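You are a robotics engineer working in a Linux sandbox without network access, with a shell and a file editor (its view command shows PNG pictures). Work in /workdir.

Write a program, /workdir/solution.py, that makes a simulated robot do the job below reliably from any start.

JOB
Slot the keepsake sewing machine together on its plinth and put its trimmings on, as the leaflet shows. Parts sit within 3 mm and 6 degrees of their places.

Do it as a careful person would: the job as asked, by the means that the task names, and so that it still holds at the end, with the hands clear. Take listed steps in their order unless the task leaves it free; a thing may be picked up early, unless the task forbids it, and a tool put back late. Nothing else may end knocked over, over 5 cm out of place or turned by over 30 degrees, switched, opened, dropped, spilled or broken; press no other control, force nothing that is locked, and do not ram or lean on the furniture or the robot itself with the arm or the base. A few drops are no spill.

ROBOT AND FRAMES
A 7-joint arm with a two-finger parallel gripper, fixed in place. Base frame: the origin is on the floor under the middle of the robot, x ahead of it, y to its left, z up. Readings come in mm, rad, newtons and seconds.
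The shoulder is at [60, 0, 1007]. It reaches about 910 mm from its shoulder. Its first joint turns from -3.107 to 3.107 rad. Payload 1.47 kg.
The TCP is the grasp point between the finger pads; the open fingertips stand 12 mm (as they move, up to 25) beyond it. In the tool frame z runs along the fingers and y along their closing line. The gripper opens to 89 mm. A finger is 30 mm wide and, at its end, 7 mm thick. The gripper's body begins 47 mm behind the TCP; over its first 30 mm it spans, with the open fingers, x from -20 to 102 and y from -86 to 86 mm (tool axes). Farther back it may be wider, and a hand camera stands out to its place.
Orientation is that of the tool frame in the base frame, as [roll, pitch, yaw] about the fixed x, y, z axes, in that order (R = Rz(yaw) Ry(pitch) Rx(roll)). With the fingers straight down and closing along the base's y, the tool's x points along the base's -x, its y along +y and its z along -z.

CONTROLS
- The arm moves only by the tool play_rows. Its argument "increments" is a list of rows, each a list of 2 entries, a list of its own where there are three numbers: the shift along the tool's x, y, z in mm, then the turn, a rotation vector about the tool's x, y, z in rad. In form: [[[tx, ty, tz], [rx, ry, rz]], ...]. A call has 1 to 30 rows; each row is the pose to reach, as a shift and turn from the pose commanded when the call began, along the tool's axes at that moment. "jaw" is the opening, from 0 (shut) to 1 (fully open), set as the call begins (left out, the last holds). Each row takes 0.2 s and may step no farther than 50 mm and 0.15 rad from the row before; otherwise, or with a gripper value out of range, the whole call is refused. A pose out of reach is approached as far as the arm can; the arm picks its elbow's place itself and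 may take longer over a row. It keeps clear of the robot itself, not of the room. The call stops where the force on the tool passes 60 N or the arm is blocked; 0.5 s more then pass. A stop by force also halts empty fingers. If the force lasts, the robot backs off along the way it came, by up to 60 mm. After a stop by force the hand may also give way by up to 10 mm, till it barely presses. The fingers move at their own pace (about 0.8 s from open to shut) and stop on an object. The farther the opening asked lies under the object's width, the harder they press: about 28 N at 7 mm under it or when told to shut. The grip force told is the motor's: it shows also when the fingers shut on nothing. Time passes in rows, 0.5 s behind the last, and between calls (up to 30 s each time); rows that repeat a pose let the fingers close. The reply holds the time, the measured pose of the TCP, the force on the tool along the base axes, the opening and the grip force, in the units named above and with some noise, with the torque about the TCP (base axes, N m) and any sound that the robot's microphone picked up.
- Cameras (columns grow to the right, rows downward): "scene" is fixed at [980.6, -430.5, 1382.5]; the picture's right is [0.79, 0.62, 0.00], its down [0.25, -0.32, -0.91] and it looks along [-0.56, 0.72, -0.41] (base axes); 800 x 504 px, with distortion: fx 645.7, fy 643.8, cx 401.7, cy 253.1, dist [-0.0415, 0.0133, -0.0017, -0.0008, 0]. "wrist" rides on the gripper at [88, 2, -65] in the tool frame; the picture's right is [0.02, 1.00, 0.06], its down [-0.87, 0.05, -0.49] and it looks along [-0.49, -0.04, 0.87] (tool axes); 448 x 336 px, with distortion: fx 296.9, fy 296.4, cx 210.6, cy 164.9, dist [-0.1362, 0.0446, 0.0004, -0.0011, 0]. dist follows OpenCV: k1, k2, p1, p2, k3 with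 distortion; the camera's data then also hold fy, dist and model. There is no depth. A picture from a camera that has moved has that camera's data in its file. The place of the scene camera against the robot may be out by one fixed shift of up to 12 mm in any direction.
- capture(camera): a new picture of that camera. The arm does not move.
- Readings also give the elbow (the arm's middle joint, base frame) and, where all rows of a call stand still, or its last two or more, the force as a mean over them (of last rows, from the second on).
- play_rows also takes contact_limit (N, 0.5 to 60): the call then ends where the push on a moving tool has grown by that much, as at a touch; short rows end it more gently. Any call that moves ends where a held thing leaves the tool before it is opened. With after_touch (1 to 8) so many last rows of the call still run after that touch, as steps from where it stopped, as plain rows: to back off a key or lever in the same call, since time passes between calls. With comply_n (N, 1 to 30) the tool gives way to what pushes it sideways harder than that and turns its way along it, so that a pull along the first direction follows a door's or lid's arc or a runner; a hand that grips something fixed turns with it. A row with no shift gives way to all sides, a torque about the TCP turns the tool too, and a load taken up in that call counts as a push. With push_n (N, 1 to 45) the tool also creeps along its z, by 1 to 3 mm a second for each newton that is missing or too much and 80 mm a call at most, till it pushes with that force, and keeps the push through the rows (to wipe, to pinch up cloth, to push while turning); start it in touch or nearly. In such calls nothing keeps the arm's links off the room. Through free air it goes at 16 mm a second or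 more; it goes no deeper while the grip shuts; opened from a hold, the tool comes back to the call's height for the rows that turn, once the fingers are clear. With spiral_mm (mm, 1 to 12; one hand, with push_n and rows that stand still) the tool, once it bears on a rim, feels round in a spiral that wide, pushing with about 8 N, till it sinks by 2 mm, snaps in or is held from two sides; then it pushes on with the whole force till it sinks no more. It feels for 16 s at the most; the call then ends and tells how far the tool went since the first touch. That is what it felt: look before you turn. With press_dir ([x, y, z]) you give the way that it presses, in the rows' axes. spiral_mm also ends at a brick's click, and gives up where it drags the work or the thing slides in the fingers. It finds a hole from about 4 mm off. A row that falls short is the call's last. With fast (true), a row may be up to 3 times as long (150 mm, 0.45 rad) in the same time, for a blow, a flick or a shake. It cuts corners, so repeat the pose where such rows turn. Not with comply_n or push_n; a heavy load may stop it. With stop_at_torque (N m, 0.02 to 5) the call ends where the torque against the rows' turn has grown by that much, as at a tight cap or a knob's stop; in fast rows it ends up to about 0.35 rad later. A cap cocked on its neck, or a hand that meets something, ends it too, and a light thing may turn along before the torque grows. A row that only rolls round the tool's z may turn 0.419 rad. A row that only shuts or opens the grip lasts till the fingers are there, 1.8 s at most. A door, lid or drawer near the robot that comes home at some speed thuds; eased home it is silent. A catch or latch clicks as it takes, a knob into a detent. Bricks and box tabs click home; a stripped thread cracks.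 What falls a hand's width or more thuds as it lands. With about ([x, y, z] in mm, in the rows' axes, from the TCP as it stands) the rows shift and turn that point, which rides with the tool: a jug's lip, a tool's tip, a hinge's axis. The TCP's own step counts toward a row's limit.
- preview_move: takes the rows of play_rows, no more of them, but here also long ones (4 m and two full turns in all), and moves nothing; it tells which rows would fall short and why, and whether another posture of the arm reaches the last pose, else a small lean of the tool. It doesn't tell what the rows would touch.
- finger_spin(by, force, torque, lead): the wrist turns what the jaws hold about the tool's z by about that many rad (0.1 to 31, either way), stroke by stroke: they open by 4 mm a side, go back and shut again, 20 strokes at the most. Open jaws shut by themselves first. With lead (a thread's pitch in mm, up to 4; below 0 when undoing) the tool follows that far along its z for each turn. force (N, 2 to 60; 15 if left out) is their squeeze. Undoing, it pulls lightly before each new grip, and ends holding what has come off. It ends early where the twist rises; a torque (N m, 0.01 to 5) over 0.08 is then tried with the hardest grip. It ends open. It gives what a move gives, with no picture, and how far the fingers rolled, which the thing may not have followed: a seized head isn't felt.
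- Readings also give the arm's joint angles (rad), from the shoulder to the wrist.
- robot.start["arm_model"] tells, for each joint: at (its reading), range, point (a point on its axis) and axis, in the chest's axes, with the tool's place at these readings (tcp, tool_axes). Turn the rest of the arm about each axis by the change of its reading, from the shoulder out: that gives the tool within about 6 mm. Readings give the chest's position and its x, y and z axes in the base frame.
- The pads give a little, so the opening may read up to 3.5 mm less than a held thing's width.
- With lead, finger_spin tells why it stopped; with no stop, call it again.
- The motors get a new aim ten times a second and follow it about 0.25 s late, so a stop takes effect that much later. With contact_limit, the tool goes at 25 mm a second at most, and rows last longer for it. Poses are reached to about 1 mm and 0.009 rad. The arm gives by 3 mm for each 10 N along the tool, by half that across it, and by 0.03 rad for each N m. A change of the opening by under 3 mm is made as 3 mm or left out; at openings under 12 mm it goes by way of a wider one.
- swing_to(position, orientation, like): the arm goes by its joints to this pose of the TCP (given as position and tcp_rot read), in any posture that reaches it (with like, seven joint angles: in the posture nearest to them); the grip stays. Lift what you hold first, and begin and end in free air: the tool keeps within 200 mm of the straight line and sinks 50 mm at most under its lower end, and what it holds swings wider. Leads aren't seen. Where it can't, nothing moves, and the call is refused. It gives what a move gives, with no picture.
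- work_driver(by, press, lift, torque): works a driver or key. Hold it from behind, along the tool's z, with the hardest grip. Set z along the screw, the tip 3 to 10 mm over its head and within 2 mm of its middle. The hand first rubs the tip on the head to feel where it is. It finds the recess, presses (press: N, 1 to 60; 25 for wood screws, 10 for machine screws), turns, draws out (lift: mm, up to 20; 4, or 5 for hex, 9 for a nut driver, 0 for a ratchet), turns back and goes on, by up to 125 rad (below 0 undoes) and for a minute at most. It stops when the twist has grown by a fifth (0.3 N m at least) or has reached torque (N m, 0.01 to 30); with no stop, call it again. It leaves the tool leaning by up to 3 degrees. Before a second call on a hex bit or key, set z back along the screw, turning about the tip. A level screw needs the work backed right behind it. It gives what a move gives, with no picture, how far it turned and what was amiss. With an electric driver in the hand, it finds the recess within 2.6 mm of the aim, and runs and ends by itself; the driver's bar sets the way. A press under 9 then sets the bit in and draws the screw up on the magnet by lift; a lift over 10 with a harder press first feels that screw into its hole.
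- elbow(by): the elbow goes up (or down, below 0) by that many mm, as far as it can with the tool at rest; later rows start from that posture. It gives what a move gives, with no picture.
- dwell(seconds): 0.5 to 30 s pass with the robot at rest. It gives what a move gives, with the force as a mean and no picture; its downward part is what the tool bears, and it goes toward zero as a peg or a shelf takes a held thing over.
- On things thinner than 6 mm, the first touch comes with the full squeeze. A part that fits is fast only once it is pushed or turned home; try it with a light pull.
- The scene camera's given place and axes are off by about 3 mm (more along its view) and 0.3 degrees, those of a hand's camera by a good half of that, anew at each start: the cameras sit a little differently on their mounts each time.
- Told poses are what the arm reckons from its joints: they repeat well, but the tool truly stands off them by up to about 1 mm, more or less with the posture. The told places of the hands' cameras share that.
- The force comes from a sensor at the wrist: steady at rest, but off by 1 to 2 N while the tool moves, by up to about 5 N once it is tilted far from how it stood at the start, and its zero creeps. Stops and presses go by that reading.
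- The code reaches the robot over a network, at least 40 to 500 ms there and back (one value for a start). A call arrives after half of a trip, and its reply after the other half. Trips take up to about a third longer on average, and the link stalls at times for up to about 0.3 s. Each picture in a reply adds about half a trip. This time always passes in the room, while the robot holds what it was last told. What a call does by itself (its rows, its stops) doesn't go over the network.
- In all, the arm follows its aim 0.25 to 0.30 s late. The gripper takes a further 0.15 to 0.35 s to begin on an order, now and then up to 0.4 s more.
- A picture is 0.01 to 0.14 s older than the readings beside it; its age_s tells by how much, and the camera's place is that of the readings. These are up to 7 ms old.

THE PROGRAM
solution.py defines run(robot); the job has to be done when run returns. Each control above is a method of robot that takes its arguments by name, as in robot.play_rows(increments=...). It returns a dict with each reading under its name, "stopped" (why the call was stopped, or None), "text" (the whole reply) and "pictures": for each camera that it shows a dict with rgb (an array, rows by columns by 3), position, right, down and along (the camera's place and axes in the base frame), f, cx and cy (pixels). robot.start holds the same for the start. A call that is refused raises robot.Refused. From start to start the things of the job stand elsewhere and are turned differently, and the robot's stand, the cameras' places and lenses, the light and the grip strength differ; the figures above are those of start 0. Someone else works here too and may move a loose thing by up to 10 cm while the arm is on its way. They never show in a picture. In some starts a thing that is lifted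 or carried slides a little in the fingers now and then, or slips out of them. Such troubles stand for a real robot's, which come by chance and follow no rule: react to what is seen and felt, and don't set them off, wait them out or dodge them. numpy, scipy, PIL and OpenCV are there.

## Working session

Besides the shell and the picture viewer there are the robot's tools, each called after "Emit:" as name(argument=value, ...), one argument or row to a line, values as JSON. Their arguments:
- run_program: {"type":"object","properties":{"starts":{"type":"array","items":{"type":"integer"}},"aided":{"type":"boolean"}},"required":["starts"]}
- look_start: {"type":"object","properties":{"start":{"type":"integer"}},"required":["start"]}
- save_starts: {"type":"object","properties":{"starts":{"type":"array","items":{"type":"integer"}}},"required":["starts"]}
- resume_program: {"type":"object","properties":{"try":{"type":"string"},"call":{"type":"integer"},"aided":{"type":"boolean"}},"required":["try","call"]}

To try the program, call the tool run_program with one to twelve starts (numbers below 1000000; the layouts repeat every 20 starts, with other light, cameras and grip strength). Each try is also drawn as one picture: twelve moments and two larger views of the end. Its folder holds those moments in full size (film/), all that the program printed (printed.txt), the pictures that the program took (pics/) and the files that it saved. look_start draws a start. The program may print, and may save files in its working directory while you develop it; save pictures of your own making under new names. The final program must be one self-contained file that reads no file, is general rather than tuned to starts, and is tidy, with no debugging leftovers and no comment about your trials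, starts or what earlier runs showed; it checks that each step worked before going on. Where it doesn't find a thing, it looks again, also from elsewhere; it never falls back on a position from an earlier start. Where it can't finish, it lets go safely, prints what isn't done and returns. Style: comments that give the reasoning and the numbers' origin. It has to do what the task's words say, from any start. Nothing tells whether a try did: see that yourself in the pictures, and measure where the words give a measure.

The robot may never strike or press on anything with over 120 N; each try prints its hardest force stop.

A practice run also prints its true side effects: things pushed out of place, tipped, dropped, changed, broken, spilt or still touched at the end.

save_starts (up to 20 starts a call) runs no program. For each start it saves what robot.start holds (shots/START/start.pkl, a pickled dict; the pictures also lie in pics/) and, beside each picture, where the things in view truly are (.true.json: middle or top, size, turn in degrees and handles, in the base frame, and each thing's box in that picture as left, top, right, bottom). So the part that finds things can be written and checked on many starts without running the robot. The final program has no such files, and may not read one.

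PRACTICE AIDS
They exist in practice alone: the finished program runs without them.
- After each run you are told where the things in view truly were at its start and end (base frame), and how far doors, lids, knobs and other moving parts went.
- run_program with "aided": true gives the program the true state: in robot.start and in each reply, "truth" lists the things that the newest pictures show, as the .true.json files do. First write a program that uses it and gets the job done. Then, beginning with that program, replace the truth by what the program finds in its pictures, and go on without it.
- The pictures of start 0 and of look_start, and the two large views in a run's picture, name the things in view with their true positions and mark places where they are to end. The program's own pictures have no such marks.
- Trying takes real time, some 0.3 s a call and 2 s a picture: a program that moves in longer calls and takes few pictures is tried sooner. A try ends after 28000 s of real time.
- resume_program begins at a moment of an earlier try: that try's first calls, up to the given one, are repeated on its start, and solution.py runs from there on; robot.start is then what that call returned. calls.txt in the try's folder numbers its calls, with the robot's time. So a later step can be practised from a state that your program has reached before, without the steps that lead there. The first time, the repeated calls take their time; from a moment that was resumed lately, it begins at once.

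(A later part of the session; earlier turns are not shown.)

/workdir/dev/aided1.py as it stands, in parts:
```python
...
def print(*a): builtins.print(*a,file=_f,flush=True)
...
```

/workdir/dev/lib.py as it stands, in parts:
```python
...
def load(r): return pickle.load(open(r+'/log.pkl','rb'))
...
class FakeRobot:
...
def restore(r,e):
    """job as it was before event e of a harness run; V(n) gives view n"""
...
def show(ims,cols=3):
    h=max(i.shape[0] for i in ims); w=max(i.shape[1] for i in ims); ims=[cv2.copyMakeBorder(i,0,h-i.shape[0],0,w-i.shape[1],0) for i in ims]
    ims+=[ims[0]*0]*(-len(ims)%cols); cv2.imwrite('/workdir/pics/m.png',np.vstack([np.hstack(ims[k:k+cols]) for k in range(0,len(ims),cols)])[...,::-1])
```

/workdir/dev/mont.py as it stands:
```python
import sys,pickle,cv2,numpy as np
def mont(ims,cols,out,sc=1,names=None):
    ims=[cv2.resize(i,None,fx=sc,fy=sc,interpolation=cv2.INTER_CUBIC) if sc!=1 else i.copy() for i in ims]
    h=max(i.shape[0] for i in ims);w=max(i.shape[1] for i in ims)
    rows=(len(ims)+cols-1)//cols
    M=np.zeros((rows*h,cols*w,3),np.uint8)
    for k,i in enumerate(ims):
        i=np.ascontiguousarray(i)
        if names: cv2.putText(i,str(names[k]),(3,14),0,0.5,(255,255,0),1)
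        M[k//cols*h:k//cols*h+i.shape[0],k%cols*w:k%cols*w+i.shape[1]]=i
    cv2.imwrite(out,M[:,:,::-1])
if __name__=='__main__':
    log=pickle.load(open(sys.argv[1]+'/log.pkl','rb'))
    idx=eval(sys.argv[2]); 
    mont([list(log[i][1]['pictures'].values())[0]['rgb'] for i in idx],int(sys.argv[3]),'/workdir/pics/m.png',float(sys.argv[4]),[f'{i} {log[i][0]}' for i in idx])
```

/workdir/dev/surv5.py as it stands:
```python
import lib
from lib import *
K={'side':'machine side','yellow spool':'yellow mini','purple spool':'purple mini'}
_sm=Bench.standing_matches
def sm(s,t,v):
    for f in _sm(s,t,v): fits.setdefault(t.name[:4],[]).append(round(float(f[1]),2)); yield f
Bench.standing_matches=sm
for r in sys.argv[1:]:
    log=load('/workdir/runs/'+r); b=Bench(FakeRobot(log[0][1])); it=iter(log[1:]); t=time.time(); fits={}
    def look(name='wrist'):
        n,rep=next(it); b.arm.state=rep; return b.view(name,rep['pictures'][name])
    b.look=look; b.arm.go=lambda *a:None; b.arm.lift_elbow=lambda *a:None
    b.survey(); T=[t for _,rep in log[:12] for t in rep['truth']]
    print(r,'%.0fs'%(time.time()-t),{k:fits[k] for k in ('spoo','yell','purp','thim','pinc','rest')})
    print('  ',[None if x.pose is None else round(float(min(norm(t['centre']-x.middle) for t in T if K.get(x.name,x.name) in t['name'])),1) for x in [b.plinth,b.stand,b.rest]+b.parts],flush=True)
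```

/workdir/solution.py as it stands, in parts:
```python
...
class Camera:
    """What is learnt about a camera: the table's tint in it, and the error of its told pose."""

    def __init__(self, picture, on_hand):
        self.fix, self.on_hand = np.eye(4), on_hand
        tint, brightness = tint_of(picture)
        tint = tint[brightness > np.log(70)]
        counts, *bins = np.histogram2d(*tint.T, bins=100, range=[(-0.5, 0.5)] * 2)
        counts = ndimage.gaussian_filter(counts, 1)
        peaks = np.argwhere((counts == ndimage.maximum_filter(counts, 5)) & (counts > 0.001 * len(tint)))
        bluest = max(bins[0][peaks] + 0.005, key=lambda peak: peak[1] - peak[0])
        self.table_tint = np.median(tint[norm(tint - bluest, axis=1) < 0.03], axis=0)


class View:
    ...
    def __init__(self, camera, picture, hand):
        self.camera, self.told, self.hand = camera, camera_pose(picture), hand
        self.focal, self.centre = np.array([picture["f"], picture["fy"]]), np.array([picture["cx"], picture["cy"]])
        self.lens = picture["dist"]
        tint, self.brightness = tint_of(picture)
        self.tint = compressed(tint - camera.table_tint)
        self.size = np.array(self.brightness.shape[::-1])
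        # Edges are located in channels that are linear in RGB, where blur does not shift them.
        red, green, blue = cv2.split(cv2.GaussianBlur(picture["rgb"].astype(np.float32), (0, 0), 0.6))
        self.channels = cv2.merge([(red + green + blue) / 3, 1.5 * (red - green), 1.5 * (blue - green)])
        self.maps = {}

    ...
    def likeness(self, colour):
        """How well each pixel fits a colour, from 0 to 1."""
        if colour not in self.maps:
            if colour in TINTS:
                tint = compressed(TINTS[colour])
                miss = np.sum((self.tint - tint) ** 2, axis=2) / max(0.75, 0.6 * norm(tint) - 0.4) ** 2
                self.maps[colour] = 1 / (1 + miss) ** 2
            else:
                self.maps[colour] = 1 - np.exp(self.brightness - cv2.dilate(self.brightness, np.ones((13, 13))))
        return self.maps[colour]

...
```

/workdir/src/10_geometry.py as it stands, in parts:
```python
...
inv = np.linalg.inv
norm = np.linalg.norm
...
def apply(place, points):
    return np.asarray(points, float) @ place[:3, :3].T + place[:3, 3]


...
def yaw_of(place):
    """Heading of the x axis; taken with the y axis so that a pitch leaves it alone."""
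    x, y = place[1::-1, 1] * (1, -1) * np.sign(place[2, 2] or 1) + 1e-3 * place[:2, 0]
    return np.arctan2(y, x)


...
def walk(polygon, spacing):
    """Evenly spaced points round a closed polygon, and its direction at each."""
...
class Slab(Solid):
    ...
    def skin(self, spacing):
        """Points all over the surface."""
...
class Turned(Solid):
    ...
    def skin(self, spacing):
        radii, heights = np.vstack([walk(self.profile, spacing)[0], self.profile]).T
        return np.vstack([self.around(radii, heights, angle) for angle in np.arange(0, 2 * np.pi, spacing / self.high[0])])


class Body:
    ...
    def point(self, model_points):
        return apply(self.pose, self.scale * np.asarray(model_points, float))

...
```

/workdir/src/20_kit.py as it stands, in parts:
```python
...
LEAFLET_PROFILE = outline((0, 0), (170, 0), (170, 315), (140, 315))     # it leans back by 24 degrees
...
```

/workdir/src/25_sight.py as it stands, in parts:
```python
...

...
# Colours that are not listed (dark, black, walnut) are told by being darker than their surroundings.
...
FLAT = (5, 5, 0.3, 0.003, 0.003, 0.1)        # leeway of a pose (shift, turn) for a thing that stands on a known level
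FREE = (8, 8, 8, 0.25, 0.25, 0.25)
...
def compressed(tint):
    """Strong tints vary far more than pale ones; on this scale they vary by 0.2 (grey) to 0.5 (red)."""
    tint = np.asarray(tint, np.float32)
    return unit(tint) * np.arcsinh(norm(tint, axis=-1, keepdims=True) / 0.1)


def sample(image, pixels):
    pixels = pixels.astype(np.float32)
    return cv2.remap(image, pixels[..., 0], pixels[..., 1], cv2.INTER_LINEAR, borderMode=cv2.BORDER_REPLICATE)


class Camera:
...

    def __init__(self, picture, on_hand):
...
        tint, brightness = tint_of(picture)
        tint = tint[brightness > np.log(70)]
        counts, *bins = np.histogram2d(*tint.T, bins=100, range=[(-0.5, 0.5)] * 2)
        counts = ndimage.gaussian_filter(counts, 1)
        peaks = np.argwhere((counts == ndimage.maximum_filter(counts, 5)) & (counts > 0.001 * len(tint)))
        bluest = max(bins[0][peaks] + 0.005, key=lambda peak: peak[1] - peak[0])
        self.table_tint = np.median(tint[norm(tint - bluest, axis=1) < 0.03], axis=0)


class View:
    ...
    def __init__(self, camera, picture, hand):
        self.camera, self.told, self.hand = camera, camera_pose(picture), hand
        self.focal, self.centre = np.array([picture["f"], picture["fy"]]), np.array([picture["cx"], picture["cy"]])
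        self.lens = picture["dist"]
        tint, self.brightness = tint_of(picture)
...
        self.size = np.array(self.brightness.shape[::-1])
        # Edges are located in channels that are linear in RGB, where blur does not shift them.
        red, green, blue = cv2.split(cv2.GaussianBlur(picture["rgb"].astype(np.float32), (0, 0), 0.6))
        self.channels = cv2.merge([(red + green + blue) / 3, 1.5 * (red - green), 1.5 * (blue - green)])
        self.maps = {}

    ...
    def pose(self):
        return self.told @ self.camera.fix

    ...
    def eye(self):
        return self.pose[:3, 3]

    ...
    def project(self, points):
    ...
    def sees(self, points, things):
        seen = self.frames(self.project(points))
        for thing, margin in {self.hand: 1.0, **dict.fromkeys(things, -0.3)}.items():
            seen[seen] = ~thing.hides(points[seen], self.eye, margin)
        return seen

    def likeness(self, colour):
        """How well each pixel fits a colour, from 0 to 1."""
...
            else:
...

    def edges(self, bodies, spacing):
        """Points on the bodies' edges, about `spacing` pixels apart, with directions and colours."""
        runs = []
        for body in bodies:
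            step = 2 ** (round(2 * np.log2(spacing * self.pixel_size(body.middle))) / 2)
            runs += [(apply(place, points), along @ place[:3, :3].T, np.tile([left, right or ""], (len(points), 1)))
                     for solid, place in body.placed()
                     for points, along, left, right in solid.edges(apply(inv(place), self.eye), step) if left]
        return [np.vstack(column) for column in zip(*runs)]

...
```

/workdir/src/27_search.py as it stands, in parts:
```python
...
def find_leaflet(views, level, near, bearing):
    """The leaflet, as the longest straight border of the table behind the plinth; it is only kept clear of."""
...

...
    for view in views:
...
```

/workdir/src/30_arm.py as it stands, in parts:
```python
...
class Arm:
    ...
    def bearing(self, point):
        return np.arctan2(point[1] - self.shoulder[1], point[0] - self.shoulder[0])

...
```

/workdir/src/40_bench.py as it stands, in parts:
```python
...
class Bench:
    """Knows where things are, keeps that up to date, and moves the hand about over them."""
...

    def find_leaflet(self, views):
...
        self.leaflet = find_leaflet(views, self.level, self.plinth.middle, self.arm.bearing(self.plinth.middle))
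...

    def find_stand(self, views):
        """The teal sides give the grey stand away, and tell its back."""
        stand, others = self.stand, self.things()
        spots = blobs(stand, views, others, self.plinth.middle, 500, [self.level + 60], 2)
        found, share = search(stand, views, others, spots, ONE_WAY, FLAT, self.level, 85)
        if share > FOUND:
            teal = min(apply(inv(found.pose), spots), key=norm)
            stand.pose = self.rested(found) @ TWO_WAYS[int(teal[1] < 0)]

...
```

```bash
cd /workdir; python - <<'P'
p='src/25_sight.py'; s=open(p).read()
old=s[s.index("# Tints as"):s.index("FLAT = ")]
new='''# Tints as (log R/G, log B/G), less that of the leaflet's paper: this takes out shadows and colour cast.
# Colours that are not listed (dark, black, walnut) are told by being darker than their surroundings.
TINTS = {"grey": (-0.03, 0.05), "silver": (-0.015, 0.01), "cream": (0.05, -0.11), "wood": (0.18, -0.3),
         "beech": (0.16, -0.27), "gold": (0.2, -0.6), "yellow": (0.19, -1.25), "teal": (-0.58, 0.06),
         "red": (0.85, 0), "pink": (0.49, 0.15), "plush": (0.59, 0.24), "purple": (0.28, 0.55)}
PAPER = (0.135, -0.145)       # the paper's usual tint against the blue table, till it is measured
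'''
s=s.replace(old,new)
s=s.replace('''    """What is learnt about a camera: the table's tint in it, and the error of its told pose."""''','''    """What is learnt about a camera: the tints of table and paper in it, and the error of its told pose."""''')
s=s.replace("self.fix, self.on_hand = np.eye(4), on_hand","self.fix, self.on_hand, self.paper = np.eye(4), on_hand, PAPER")
s=s.replace("        self.tint = compressed(tint - camera.table_tint)\n","        self.tint = tint - camera.table_tint\n")
old=s[s.index("        if colour not in self.maps:"):s.index("    def edges(self, bodies, spacing):")]
new='''        key = colour, self.camera.paper
        if key not in self.maps:
            if colour in TINTS or colour == "table":
                tint = compressed(np.add(TINTS[colour], self.camera.paper) if colour in TINTS else (0, 0))
                miss = np.sum((compressed(self.tint) - tint) ** 2, axis=2) / max(0.75, 0.6 * norm(tint) - 0.4) ** 2
                self.maps[key] = 1 / (1 + miss) ** 2
            else:
                self.maps[key] = 1 - np.exp(self.brightness - cv2.dilate(self.brightness, np.ones((13, 13))))
        return self.maps[key]

'''
s=s.replace(old,new)
open(p,'w').write(s)
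p='src/40_bench.py'; s=open(p).read()
old=s[s.index("    def find_leaflet(self, views):"):s.index("    def find_stand(")]
new='''    def find_leaflet(self, views):
        """The table's own colour shifts from day to day, so the leaflet also serves as a white card."""
        self.leaflet = find_leaflet(views, self.level, self.plinth.middle, self.arm.bearing(self.plinth.middle))
        if self.leaflet:
            paper = paper_tint(self.leaflet, views)
            for camera in self.cameras.values():
                camera.paper = paper

'''
s=s.replace(old,new)
open(p,'w').write(s)
p='src/27_search.py'; s=open(p).read()
s+='''

def paper_tint(leaflet, views):
    """The tint of the brighter half of what is pale on the leaflet's face."""
    foot, top = LEAFLET_PROFILE[[0, -1]]
    face = leaflet.point([(x, y, z) for x in np.linspace(leaflet.low[0], leaflet.high[0], 60) for y, z in np.linspace(foot, top, 60)[1:40]])
    pale = [[*PAPER, 0]]
    for view in views:
        seen = sample(np.dstack([view.tint, view.brightness]), view.project(face)[None])[0, view.sees(face, [])]
        pale += seen[norm(seen[:, :2], axis=1) < 0.3].tolist()
    pale.sort(key=lambda pixel: pixel[2])
    return tuple(np.median(pale[len(pale) // 2:], axis=0)[:2])
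'''
open(p,'w').write(s)
P
cd dev; (python surv5.py 014_start49 014_start52 010_start28 014_start56 > /tmp/a.txt &  python surv5.py 014_start48 014_start58 010_start30 012_start22 > /tmp/b.txt; wait; cut -c1-330 /tmp/a.txt /tmp/b.txt)
```

```text
014_start49 21s {'spoo': [0.6], 'yell': [0.47], 'purp': [0.09, 0.03, 0.07, 0.07, 0.04, 0.5], 'thim': [0.31, 0.0, 0.0, 0.0, 0.0, 0.16, 0.09, 0.0, 0.09, 0.11, 0.0, 0.24, 0.2, 0.09, 0.08, 0.11], 'pinc': [0.51], 'rest': [0.58]}
   [1.0, 1.0, 1.3, 0.8, 0.7, 1.5, 1.7, 1.0, 1.0, 0.9, 1.5, 1.1, 1.0]
014_start52 19s {'spoo': [0.57], 'yell': [0.67], 'purp': [0.09, 0.54], 'thim': [0.41], 'pinc': [0.61], 'rest': [0.0, 0.58]}
   [0.8, 0.9, 0.3, 0.9, 0.9, 0.8, 1.1, 1.3, 1.1, 0.9, 1.0, 0.7, 0.8]
010_start28 23s {'spoo': [0.59], 'yell': [0.5], 'purp': [0.08, 0.0, 0.35, 0.05, 0.09, 0.06, 0.05, 0.05], 'thim': [0.0, 0.4, 0.0, 0.09, 0.0, 0.09, 0.11, 0.11, 0.21, 0.1, 0.0, 0.0, 0.06, 0.11, 0.15, 0.21], 'pinc': [0.56], 'rest': [0.53]}
   [1.4, 1.1, 1.7, 2.1, 1.8, 1.3, 1.6, 1.6, 1.3, 1.7, 1.5, 1.3, 2.2]
014_start56 26s {'spoo': [0.09, 0.56], 'yell': [0.59], 'purp': [0.08, 0.5], 'thim': [0.17, 0.08, 0.08, 0.0, 0.08, 0.0, 0.08, 0.14, 0.37, 0.0, 0.0, 0.0, 0.0, 0.0, 0.0, 0.0], 'pinc': [0.4, 0.18, 0.0, 0.12, 0.0, 0.04, 0.05], 'rest': [0.0, 0.0, 0.0, 0.57]}
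   [2.8, 2.5, 2.5, 2.8, 2.9, 2.7, 2.7, 2.7, 2.9, 2.9, 3.6, 2.2, 3.0]
014_start48 23s {'spoo': [0.6], 'yell': [0.61], 'purp': [0.08, 0.13, 0.07, 0.07, 0.05, 0.02, 0.02, 0.02, 0.02], 'thim': [0.08, 0.0, 0.0, 0.0, 0.37, 0.15, 0.1, 0.1, 0.12, 0.0, 0.08, 0.06, 0.02, 0.34, 0.09, 0.05], 'pinc': [0.6], 'rest': [0.49]}
   [1.8, 2.0, 2.3, 1.5, 1.9, 1.8, 1.6, 1.6, 1.7, None, 2.1, 1.7, 1.6]
014_start58 20s {'spoo': [0.08, 0.65], 'yell': [0.57], 'purp': [0.06, 0.49], 'thim': [0.46], 'pinc': [0.54], 'rest': [0.55]}
   [0.9, 0.9, 1.5, 0.8, 0.8, 1.3, 1.5, 1.0, 0.9, 0.9, 1.0, 0.4, 0.7]
010_start30 22s {'spoo': [0.72], 'yell': [0.4, 0.36, 0.07, 0.0, 0.04], 'purp': [0.09, 0.5], 'thim': [0.36, 0.07, 0.08, 0.0, 0.11, 0.13, 0.13, 0.0, 0.12, 0.15, 0.1, 0.0, 0.0, 0.13, 0.19, 0.11], 'pinc': [0.61], 'rest': [0.51]}
   [1.5, 1.9, 1.9, 1.5, 1.5, 1.7, 1.9, 1.4, 2.5, 1.4, 1.1, 2.0, 1.5]
012_start22 21s {'spoo': [0.09, 0.62], 'yell': [0.57], 'purp': [0.08, 0.44], 'thim': [0.4], 'pinc': [0.48], 'rest': [0.54]}
   [1.4, 1.3, 1.6, 0.7, 1.2, 1.3, 1.4, 1.3, 1.2, 1.1, 0.8, 0.5, 1.3]
```

```bash
cd /workdir/dev; cat > over1.py <<'P'
from lib import *
ims=[]
for r in sys.argv[1:]:
    log=load('/workdir/runs/'+r); b=Bench(FakeRobot(log[0][1])); views=[]
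    for _,rep in log[:11]:
        b.arm.state=rep; v=b.view('wrist',rep['pictures']['wrist']); v.rgb=rep['pictures']['wrist']['rgb']; views.append(v)
    b.arm.state=log[0][1]; sc=b.view('scene',log[0][1]['pictures']['scene']); sc.rgb=log[0][1]['pictures']['scene']['rgb']
    t=[t for _,rep in log for t in rep['truth'] if 'plinth' in t['name']][0]
    L=find_leaflet(views,t['foot_top_z'][0],np.array(t['centre']),b.arm.bearing(t['centre']))
    X,Y=np.meshgrid(np.arange(-900,450,2.2),np.arange(300,-450,-2.2)); pts=L.point(np.dstack([X,Y,0*X]))
    im=np.zeros((*X.shape,3),np.uint8); best=np.full(X.shape,1e9)
    for v in views+[sc]:
        ok=v.sees(pts.reshape(-1,3),[]).reshape(X.shape); d=norm(pts-v.eye,axis=2)/(v.eye[2]-pts[...,2]); ok&=d<best; im[ok]=sample(v.rgb,v.project(pts))[ok]; best[ok]=d[ok]
    im[136,::3]=(255,0,0); ims.append(im); print(r,apply(inv(L.pose),b.arm.shoulder),L.high[0]*2)
    im=sc.rgb.copy()
    for y,z in ((0,0),(140,315)):
        for p in sc.project(L.point([(x,y,z) for x in np.arange(-900,200,20)])): cv2.circle(im,tuple(np.rint(p).astype(int).tolist()),1,(255,0,0),-1)
    c=sc.project(L.point((-250,50,120))); ims.append(cv2.getRectSubPix(im,(614,341),tuple(np.rint(c).tolist())))
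show(ims,2)
P
python over1.py 014_start49 014_start52 014_start58
```

```text
014_start49 [  95.18 -589.85  274.9 ] 435.00000000000006
014_start52 [  18.2  -577.73  269.9 ] 450.00000000000006
014_start58 [  87.52 -721.93  257.9 ] 441.00000000000006
```

View /workdir/pics/m.png

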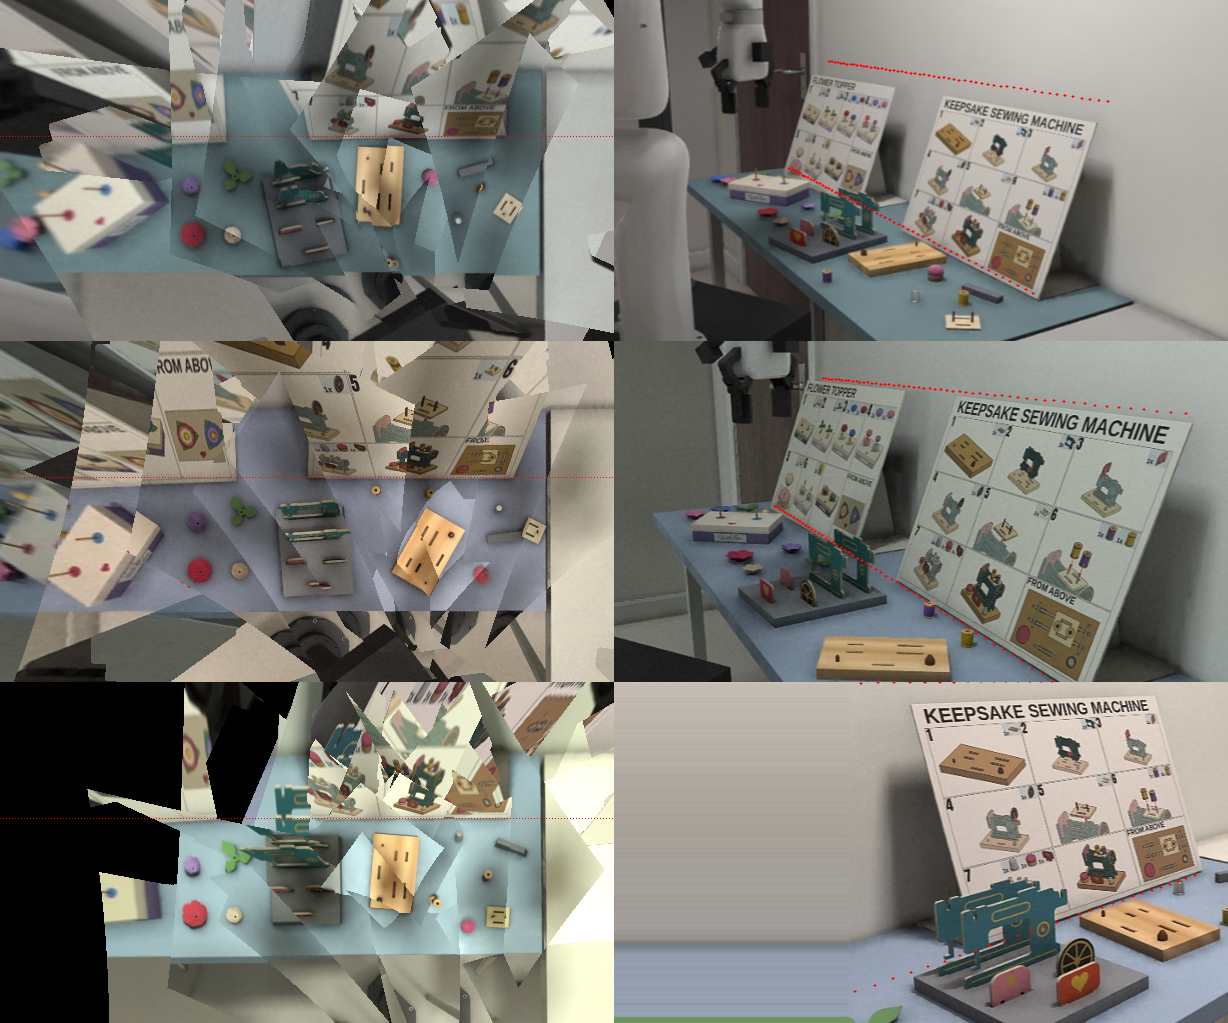

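```bash
cd /workdir
grep -n -i "blocked\|passed its limit" runs/014_start49/calls.txt | cut -c1-400 | head -3; cd dev; python - <<'P'
from lib import *
job,b,V,ev,log=restore('014_start49',13)
for e in pickle.load(open('/workdir/runs/014_start49/events.pkl','rb')):
    if e['tag']=='take_stock':
        b.arm.state=e['state']; sk=apply(inv(b.leaflet.pose)@b.arm.pose,b.arm.skin(89)); print(apply(inv(b.leaflet.pose),e['state']['position']),sk.max(0),np.round(e['state']['joint angles'],1))
P
cd ..; grep -v "track_machine True\|check_hold  \|pick gap\| track .* True" runs/014_start48/dbg.txt | cut -c1-170 | sed -n '15,200p'
```

```text
[-142.62 -178.55  290.6 ] [-26.33 -91.66 591.02] [ 1.2 -0.   0.3  1.9  0.   1.2  1.8]
[300.92  59.77 317.4 ] [381.36 157.17 621.01] [ 0.8  0.7 -0.2  0.8  0.2  1.5  0.1]
[167.23  66.28 344.7 ] [252.63 153.55 648.96] [ 0.8  0.5  0.1  1.1 -0.   1.3 -0.6]
[169.45  65.27 334.2 ] [256.07 153.79 638.05] [ 0.8  0.5  0.1  1.2  0.   1.3 -0.6]
[206.35  68.48 331.  ] [294.06 151.18 633.2 ] [ 0.7  0.5  0.1  1.2  0.   1.2 -0.7]
[179.63  65.93 324.8 ] [266.85 153.07 628.22] [ 0.8  0.5  0.1  1.2  0.   1.2 -0.6]
[193.44  66.54 337.6 ] [279.8  152.04 641.2 ] [ 0.8  0.5  0.1  1.2  0.   1.2 -0.6]
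[173.82  66.33 328.5 ] [260.07 154.05 632.45] [ 0.8  0.5  0.1  1.2  0.   1.3 -0.6]
      pincushion err[ 0.1 -1.4 -1. ] t0/0 
      heart sign err[ 1.1 -0.5 -1.1] t0/0 (100s)
== side t=50 real=100 [ 0.9  0.  -0.   1.8 -0.   1.3  1.8]
  [e1 p11] transfer side -> plinth cost 0.0 w4 open14 lean 0.00 room 4.0
     press 0.6 (0.7, [0, 0, 0])
  [e8 p18] sits True 0.41 [ 0.   0.   0.5 -0.   0.1  0. ] err[-0.4 -1.2 -1.1] t0/0
== side t=112 real=137 [ 0.7  0.6 -0.1  1.4  0.1  1.1  1.5]
  [e10 p18] transfer side -> plinth cost 0.0 w4 open14 lean 0.00 room 4.0
     press -0.4 (8.5, [0, 0, -1]) (-0.6, [0, 1, 0])
  [e17 p25] sits False 0.16 [-0.3 -0.8 -0.   0.1 -0.1  0. ] err[ 2.1  0.5 -0.8] t0/2
  [e19 p27] sits False 0.13 [ 0.3 -0.6 10.4  0.1 -0.2  0.2] err[ 2.1  0.5 -0.8] t0/2
  SETBACK the side does not sit right
  [e21 p32] take_stock lost: side purple spool (14s)
     ! elbow ['out of reach, approached as far as the arm can: row 1'] None z=950
  [e33 p35] identify side [558. 344. 751.] 0.45 [0.1, 0.44, 0.16, 0.45] err[ 1.  -1.5 -0.1] t2/2
  [e32 p35] hunt side err[ 1.  -1.5 -0.1] t2/2 (16s)
  [e34 p35] sits True 0.44 [-0.  -0.2  0.2  1.5 -1.8  0.2] err[ 2.3 -0.2 -0.3] t0/2
== head plate t=215 real=222 [ 0.1  0.3  0.6  1.8 -0.3  1.  -2.2]
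  [e36 p35] transfer head plate -> plinth cost 0.6 w4 open14 lean 0.00 room 4.0
     press 0.3 (0.5, [0, 0, 1])
  [e43 p42] sits True 0.58 [-0.1  0.2  0.4  0.   0.   0. ] err[ 1.  -2.1 -1.1] t0/0
== hand wheel t=260 real=269 [ 0.5  0.6  0.2  1.5 -0.1  1.1  0.1]
  [e45 p42] transfer hand wheel -> plinth cost 0.6 w4 open14 lean 0.00 room 4.0
     press 16.1 (16.5, [0, 0, 1]) (16.0, [0, 0, 1]) (16.1, [0, 1, 1])
     press -0.4 (-0.3, [0, 0, 2])
  [e54 p51] sits True 0.48 [-0.   0.   0.2  0.   0.   0. ] err[-0.1 -1.2 -1.4] t0/0
== spool deck t=314 real=335 [ 0.4  0.6  0.2  1.4 -0.1  1.1 -0.1]
  [e56 p51] transfer spool deck -> plinth cost 0.0 w33 open43 lean 0.00 room 4.0
     press -1.4 (3.4, [0, 0, 2]) (-1.3, [0, 0, 1])
  [e63 p58] sits True 0.68 [ 0.1  0.1 -0.1  0.  -0.1 -0.1] err[ 0.3 -2.  -1.7] t0/0
== yellow spool t=354 real=369 [ 0.4  0.6  0.2  1.4 -0.1  1.1 -0. ]
  [e65 p58] transfer yellow spool -> plinth cost 0.0 w18 open28 lean 0.00 room 4.0
  [e68 p62] check_hold SLID [0.36, 0.49] [-1.3  0.   0.7  0.1] err[ 0.2 -2.1 -1.4] t0/0
     press -0.9 (-0.6, [0, 0, 1])
  [e72 p65] sits True 0.51 [-0.   0.  -0.9 -0.   0.   0. ] err[ 1.  -2.2 -0.9] t0/0
== purple spool t=393 real=404 [ 0.4  0.6  0.3  1.5 -0.2  1.1 -0.7]
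     ! elbow ['out of reach, approached as far as the arm can: row 1'] None z=954
  [e74 p70] take_stock lost: purple spool (14s)
  [e82 p73] identify purple spool [553. 347. 751.] 0.14 [0.04, 0.14, 0.11, 0.11] err[-378.6  137.4   -1.4] t103/0
  [e83 p76] identify purple spool [784. 326. 860.] 0.52 [0.11, 0.09, 0.64, 0.52] err[-7.7 -4.2 12.1] t6/0
  [e81 p76] hunt purple spool err[-7.7 -4.2 12.1] t6/0 (28s)
  [e84 p76] transfer purple spool -> plinth None
  [e85 p76] transfer purple spool -> table None
  [e86 p76] transfer purple spool -> table None
  [e87 p76] transfer purple spool -> table None
  [e88 p76] transfer purple spool -> table None
  SETBACK no grip reaches the purple spool
  [e89 p81] take_stock lost: purple spool (16s)
     ! play_rows ['out of reach, approached as far as the arm can: row 14 (row 14: joint 7 at its end (1 is at the shoulder); short by 4.0 mm and 0.035 rad)'] None z=886
  SETBACK the arm fell short
     ! play_rows ['out of reach, approached as far as the arm can: row 1 (row 1: joint 7 at its end (1 is at the shoulder); short by 15.0 mm and 0.087 rad)'] None z=885
  SETBACK the arm fell short
     ! play_rows ['out of reach, approached as far as the arm can: row 1 (row 1: joint 7 at its end (1 is at the shoulder); short by 18.0 mm and 0.122 rad)'] None z=885
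  SETBACK the arm fell short
  [e97 p84] identify purple spool [834. 258. 751.] 0.63 [0.49, 0.0, 0.63, 0.34] err[ 0.9 -0.5 -1.3] t2/0
  [e96 p84] hunt purple spool err[ 0.9 -0.5 -0.6] t0/0 (9s)
  [e98 p84] transfer purple spool -> plinth None
  [e99 p84] transfer purple spool -> table None
  [e100 p84] transfer purple spool -> table None
  [e101 p84] transfer purple spool -> table None
  [e102 p84] transfer purple spool -> table None
  SETBACK no grip reaches the purple spool
     ! swing_to [] None z=1016
  [e103 p89] take_stock lost: purple spool (14s)
     ! play_rows ['out of reach, approached as far as the arm can: row 10 (row 10: joint 7 at its end (1 is at the shoulder); short by 31.0 mm and 0.105 rad)'] None z=889
  SETBACK the arm fell short
     ! play_rows ['out of reach, approached as far as the arm can: row 1 (row 1: joint 7 at its end (1 is at the shoulder); short by 32.0 mm and 0.122 rad)'] None z=890
  SETBACK the arm fell short
     ! play_rows ['out of reach, approached as far as the arm can: row 1 (row 1: joint 7 at its end (1 is at the shoulder); short by 32.0 mm and 0.122 rad)'] None z=890
  SETBACK the arm fell short
  [e111 p92] identify purple spool [843. 261. 751.] 0.21 [0.0, 0.08, 0.03, 0.21] err[-68.6  68.7 117.1] t176/0
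     ! elbow ['out of reach, approached as far as the arm can: row 1'] None z=980
  [e112 p95] identify purple spool [718. -61. 860.] 0.10 [0.01, 0.1, 0.16, 0.14] err[ -68.7 -407.    -3.4] t92/0
  [e113 p98] identify purple spool [ 757. -109.  824.] 0.19 [0.0, 0.19, 0.19, 0.24] err[  -1.  -469.6    0.7] t95/0
     ! elbow ['out of reach, approached as far as the arm can: row 1'] None z=981
     ! elbow ['out of reach, approached as far as the arm can: row 1'] None z=978
  [e114 p101] identify purple spool [226. 635. 860.] 0.00 [0.0, 0.14, 0.12, 0.15] err[-256.3   64.5   99.5] t0/0
  SETBACK the purple spool is nowhere to be seen
  [e115 p106] take_stock lost: purple spool (16s)
     ! play_rows ['out of reach, approached as far as the arm can: row 14 (row 14: joint 7 at its end (1 is at the shoulder); short by 4.0 mm and 0.035 rad)'] None z=886
  SETBACK the arm fell short
     ! play_rows ['out of reach, approached as far as the arm can: row 1 (row 1: joint 7 at its end (1 is at the shoulder); short by 16.0 mm and 0.105 rad)'] None z=886
  SETBACK the arm fell short
     ! play_rows ['out of reach, approached as far as the arm can: row 1 (row 1: joint 7 at its end (1 is at the shoulder); short by 15.0 mm and 0.105 rad)'] None z=884
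  SETBACK the arm fell short
  [e123 p109] identify purple spool [843. 261. 751.] 0.63 [0.48, 0.0, 0.63, 0.35] err[ 1.9 -0.3 -2.2] t2/0
  [e122 p109] hunt purple spool err[ 1.9 -0.3 -0.6] t0/0 (9s)
  [e124 p109] transfer purple spool -> plinth None
  [e125 p109] transfer purple spool -> table None
  [e126 p109] transfer purple spool -> table None
  [e127 p109] transfer purple spool -> table None
  [e128 p109] transfer purple spool -> table None
  SETBACK no grip reaches the purple spool
     ! swing_to [] None z=1015
  [e129 p114] take_stock lost: purple spool (13s)
     ! play_rows ['out of reach, approached as far as the arm can: row 10 (row 10: joint 7 at its end (1 is at the shoulder); short by 31.0 mm and 0.105 rad)'] None z=892
  SETBACK the arm fell short
     ! play_rows ['out of reach, approached as far as the arm can: row 1 (row 1: joint 7 at its end (1 is at the shoulder); short by 32.0 mm and 0.105 rad)'] None z=891
  SETBACK the arm fell short
     ! play_rows ['out of reach, approached as far as the arm can: row 1 (row 1: joint 7 at its end (1 is at the shoulder); short by 32.0 mm and 0.122 rad)'] None z=891
  SETBACK the arm fell short
  [e137 p117] identify purple spool [844. 262. 751.] 0.23 [0.0, 0.05, 0.03, 0.23] err[-66.7  70.6 116.2] t177/0
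     ! elbow ['out of reach, approached as far as the arm can: row 1'] None z=979
  [e138 p120] identify purple spool [718. -58. 860.] 0.06 [0.01, 0.06, 0.16, 0.15] err[ -42.8 -419.9   -3.3] t97/0
  [e139 p123] identify purple spool [ 757. -109.  824.] 0.00 [0.0, 0.15, 0.2, 0.24] err[-256.4   64.6   99.8] t0/0
     ! elbow ['out of reach, approached as far as the arm can: row 1'] None z=980
  [e140 p126] identify purple spool [226. 635. 860.] 0.15 [0.0, 0.15, 0.14, 0.14] err[-677.6  451.6    4. ] t176/0
  [e136 p126] hunt purple spool err[-66.7  70.6 116.2] t177/0 (51s)
  [e141 p126] transfer purple spool -> plinth cost 3.4 w18 open28 lean 0.43 room 1.5
  [e143 p128] track purple spool False 0.16 err[-66.7  70.6 115.7] t3/0
  SETBACK the purple spool is not where it was
  [e144 p133] take_stock lost: purple spool (14s)
  [e152 p136] identify purple spool [775. 333. 751.] 0.59 [0.49, 0.07, 0.59, 0.4] err[ 2.7  0.2 -3.5] t3/0
  [e151 p136] hunt purple spool err[ 2.7  0.2 -3.5] t3/0 (11s)
  [e153 p136] transfer purple spool -> plinth None
  [e154 p136] transfer purple spool -> table None
  [e155 p136] transfer purple spool -> table None
  [e156 p136] transfer purple spool -> table None
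  [e157 p136] transfer purple spool -> table None
  SETBACK no grip reaches the purple spool
  [e158 p141] take_stock lost: purple spool (13s)
     ! play_rows ['out of reach, approached as far as the arm can: row 14 (row 14: joint 7 at its end (1 is at the shoulder); short by 5.0 mm and 0.035 rad)'] None z=885
  SETBACK the arm fell short
     ! play_rows ['out of reach, approached as far as the arm can: row 1 (row 1: joint 7 at its end (1 is at the shoulder); short by 16.0 mm and 0.105 rad)'] None z=884
  SETBACK the arm fell short
     ! play_rows ['out of reach, approached as far as the arm can: row 1 (row 1: joint 7 at its end (1 is at the shoulder); short by 17.0 mm and 0.105 rad)'] None z=884
  SETBACK the arm fell short
  [e166 p144] identify purple spool [845. 262. 751.] 0.05 [0.0, 0.04, 0.05, 0.2] err[-71.2 -12.   11.8] t82/0
     ! elbow ['out of reach, approached as far as the arm can: row 1'] None z=978
  [e167 p147] identify purple spool [325. 572. 860.] 0.03 [0.0, 0.03, 0.03, 0.13] err[-494.4  382.3    2.7] t179/0
     ! elbow ['out of reach, approached as far as the arm can: row 1'] None z=979
  [e168 p150] identify purple spool [289. 608. 860.] 0.08 [0.08, 0.13, 0.14, 0.15] err[-264.    70.4   99.6] t0/0
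  [e169 p153] identify purple spool [277. 698. 752.] 0.00 [0.0, 0.14, 0.11, 0.13] err[-256.6   64.6   99.7] t0/0
  SETBACK the purple spool is nowhere to be seen
  [e170 p158] take_stock lost: purple spool (15s)
     ! play_rows ['out of reach, approached as far as the arm can: row 14 (row 14: joint 7 at its end (1 is at the shoulder); short by 3.0 mm and 0.017 rad)'] None z=884
  SETBACK the arm fell short
     ! play_rows ['out of reach, approached as far as the arm can: row 1 (row 1: joint 7 at its end (1 is at the shoulder); short by 15.0 mm and 0.105 rad)'] None z=884
  SETBACK the arm fell short
     ! play_rows ['out of reach, approached as far as the arm can: row 1 (row 1: joint 7 at its end (1 is at the shoulder); short by 14.0 mm and 0.105 rad)'] None z=883
  SETBACK the arm fell short
  [e178 p161] identify purple spool [845. 262. 751.] 0.03 [0.0, 0.03, 0.03, 0.2] err[-99.2 -38.8  13.3] t92/0
     ! elbow ['out of reach, approached as far as the arm can: row 1'] None z=979
  [e179 p164] identify purple spool [328. 572. 860.] 0.03 [0.0, 0.03, 0.04, 0.13] err[-491.1  395.6   -5.3] t91/0
  [e180 p167] identify purple spool [289. 608. 860.] 0.02 [0.02, 0.13, 0.13, 0.16] err[-259.2   66.6   99.8] t0/0
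  [e181 p170] identify purple spool [280. 695. 752.] 0.13 [0.0, 0.12, 0.11, 0.13] err[-563.8  446.6    3.7] t137/0
  SETBACK the purple spool is nowhere to be seen
  SETBACK the purple spool could not be put in its place
END t=1182 real=881 built 6
```

```bash
cd /workdir/dev; cat > sp9.py <<'P'
from lib import *
job,b,V,ev,log=restore('014_start48',98)
L=b.leaflet; p=b.parts[6]
T=[t for _,r in log for t in r['truth'] if 'leaflet' in t['name']][0]; print(T)
print('model',L.pose[:3,3],np.degrees(yaw_of(L.pose)),L.high[0],'true centre in L',apply(inv(L.pose),T['centre']),'spool',apply(inv(L.pose),p.middle),'shoulder',apply(inv(L.pose),b.arm.shoulder))
ims=[]
for n in (74,75,76,82,134,135):
    v=V(n); im=cv2.resize(v.rgb,None,fx=1,fy=1)
    for q in v.project(L.point([(L.high[0],y,z) for y,z in walk(LEAFLET_PROFILE,5)[0]])): cv2.circle(im,tuple(np.rint(q).astype(int).tolist()),1,(255,0,0),-1)
    ims.append(im)
show(ims)
P
python sp9.py
```

```text
{'name': 'keepsake leaflet', 'centre': [708.0, 458.0, 878.0], 'size': [418.0, 145.0, 285.0], 'yaw': -53.0, 'tilt': 0, 'foot_top_z': [736.0, 1021.0]}
model [654.49 411.07 734.58] -53.07695296073548 220.50000000000006 true centre in L [ -5.38  70.97 143.42] spool [232.78  60.8   10.77] shoulder [ -28.57 -722.29  272.22]
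```

View /workdir/pics/m.png

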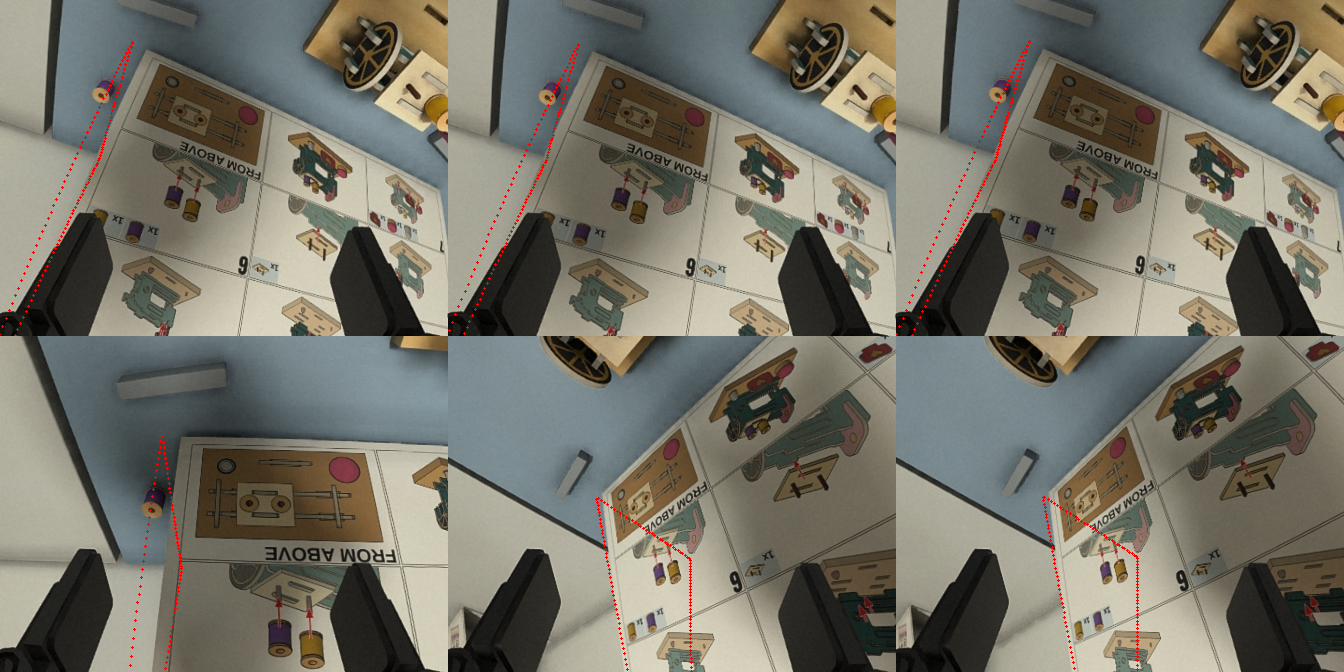

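```bash
cd /workdir/dev; cat > lf1.py <<'P'
from lib import *
seen={}
for r in sorted(glob.glob('/workdir/runs/0[01][0-9]_*')):
    k=int(r.split('start')[1])%20
    if k in seen or not os.path.exists(r+'/log.pkl'): continue
    log=load(r)[:14]; T=[t for _,rep in log for t in rep.get('truth',[]) if 'leaflet' in t['name']]
    if T: seen[k]=T[0]; s=T[0]['size']; print(k,s,round(s[1]/s[0],3),round(s[2]/s[0],3))
job,b,V,ev,log=restore('014_start48',98)
cv2.imwrite('/workdir/pics/m.png',np.vstack([np.hstack([V(n).rgb for n in r]) for r in ((1,2,3),(4,9,10))])[...,::-1])
P
python lf1.py
```

```text
11 [432.0, 150.0, 295.0] 0.347 0.683
1 [451.0, 156.0, 308.0] 0.346 0.683
2 [433.0, 150.0, 296.0] 0.346 0.684
0 [434.0, 150.0, 296.0] 0.346 0.682
4 [390.0, 135.0, 267.0] 0.346 0.685
9 [427.0, 148.0, 292.0] 0.347 0.684
3 [448.0, 155.0, 306.0] 0.346 0.683
5 [410.0, 142.0, 280.0] 0.346 0.683
6 [424.0, 147.0, 290.0] 0.347 0.684
7 [419.0, 145.0, 286.0] 0.346 0.683
8 [418.0, 145.0, 285.0] 0.347 0.682
10 [411.0, 142.0, 281.0] 0.345 0.684
12 [450.0, 156.0, 307.0] 0.347 0.682
13 [395.0, 137.0, 270.0] 0.347 0.684
14 [447.0, 155.0, 305.0] 0.347 0.682
17 [422.0, 146.0, 288.0] 0.346 0.682
16 [400.0, 139.0, 273.0] 0.347 0.682
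18 [427.0, 148.0, 291.0] 0.347 0.681
```

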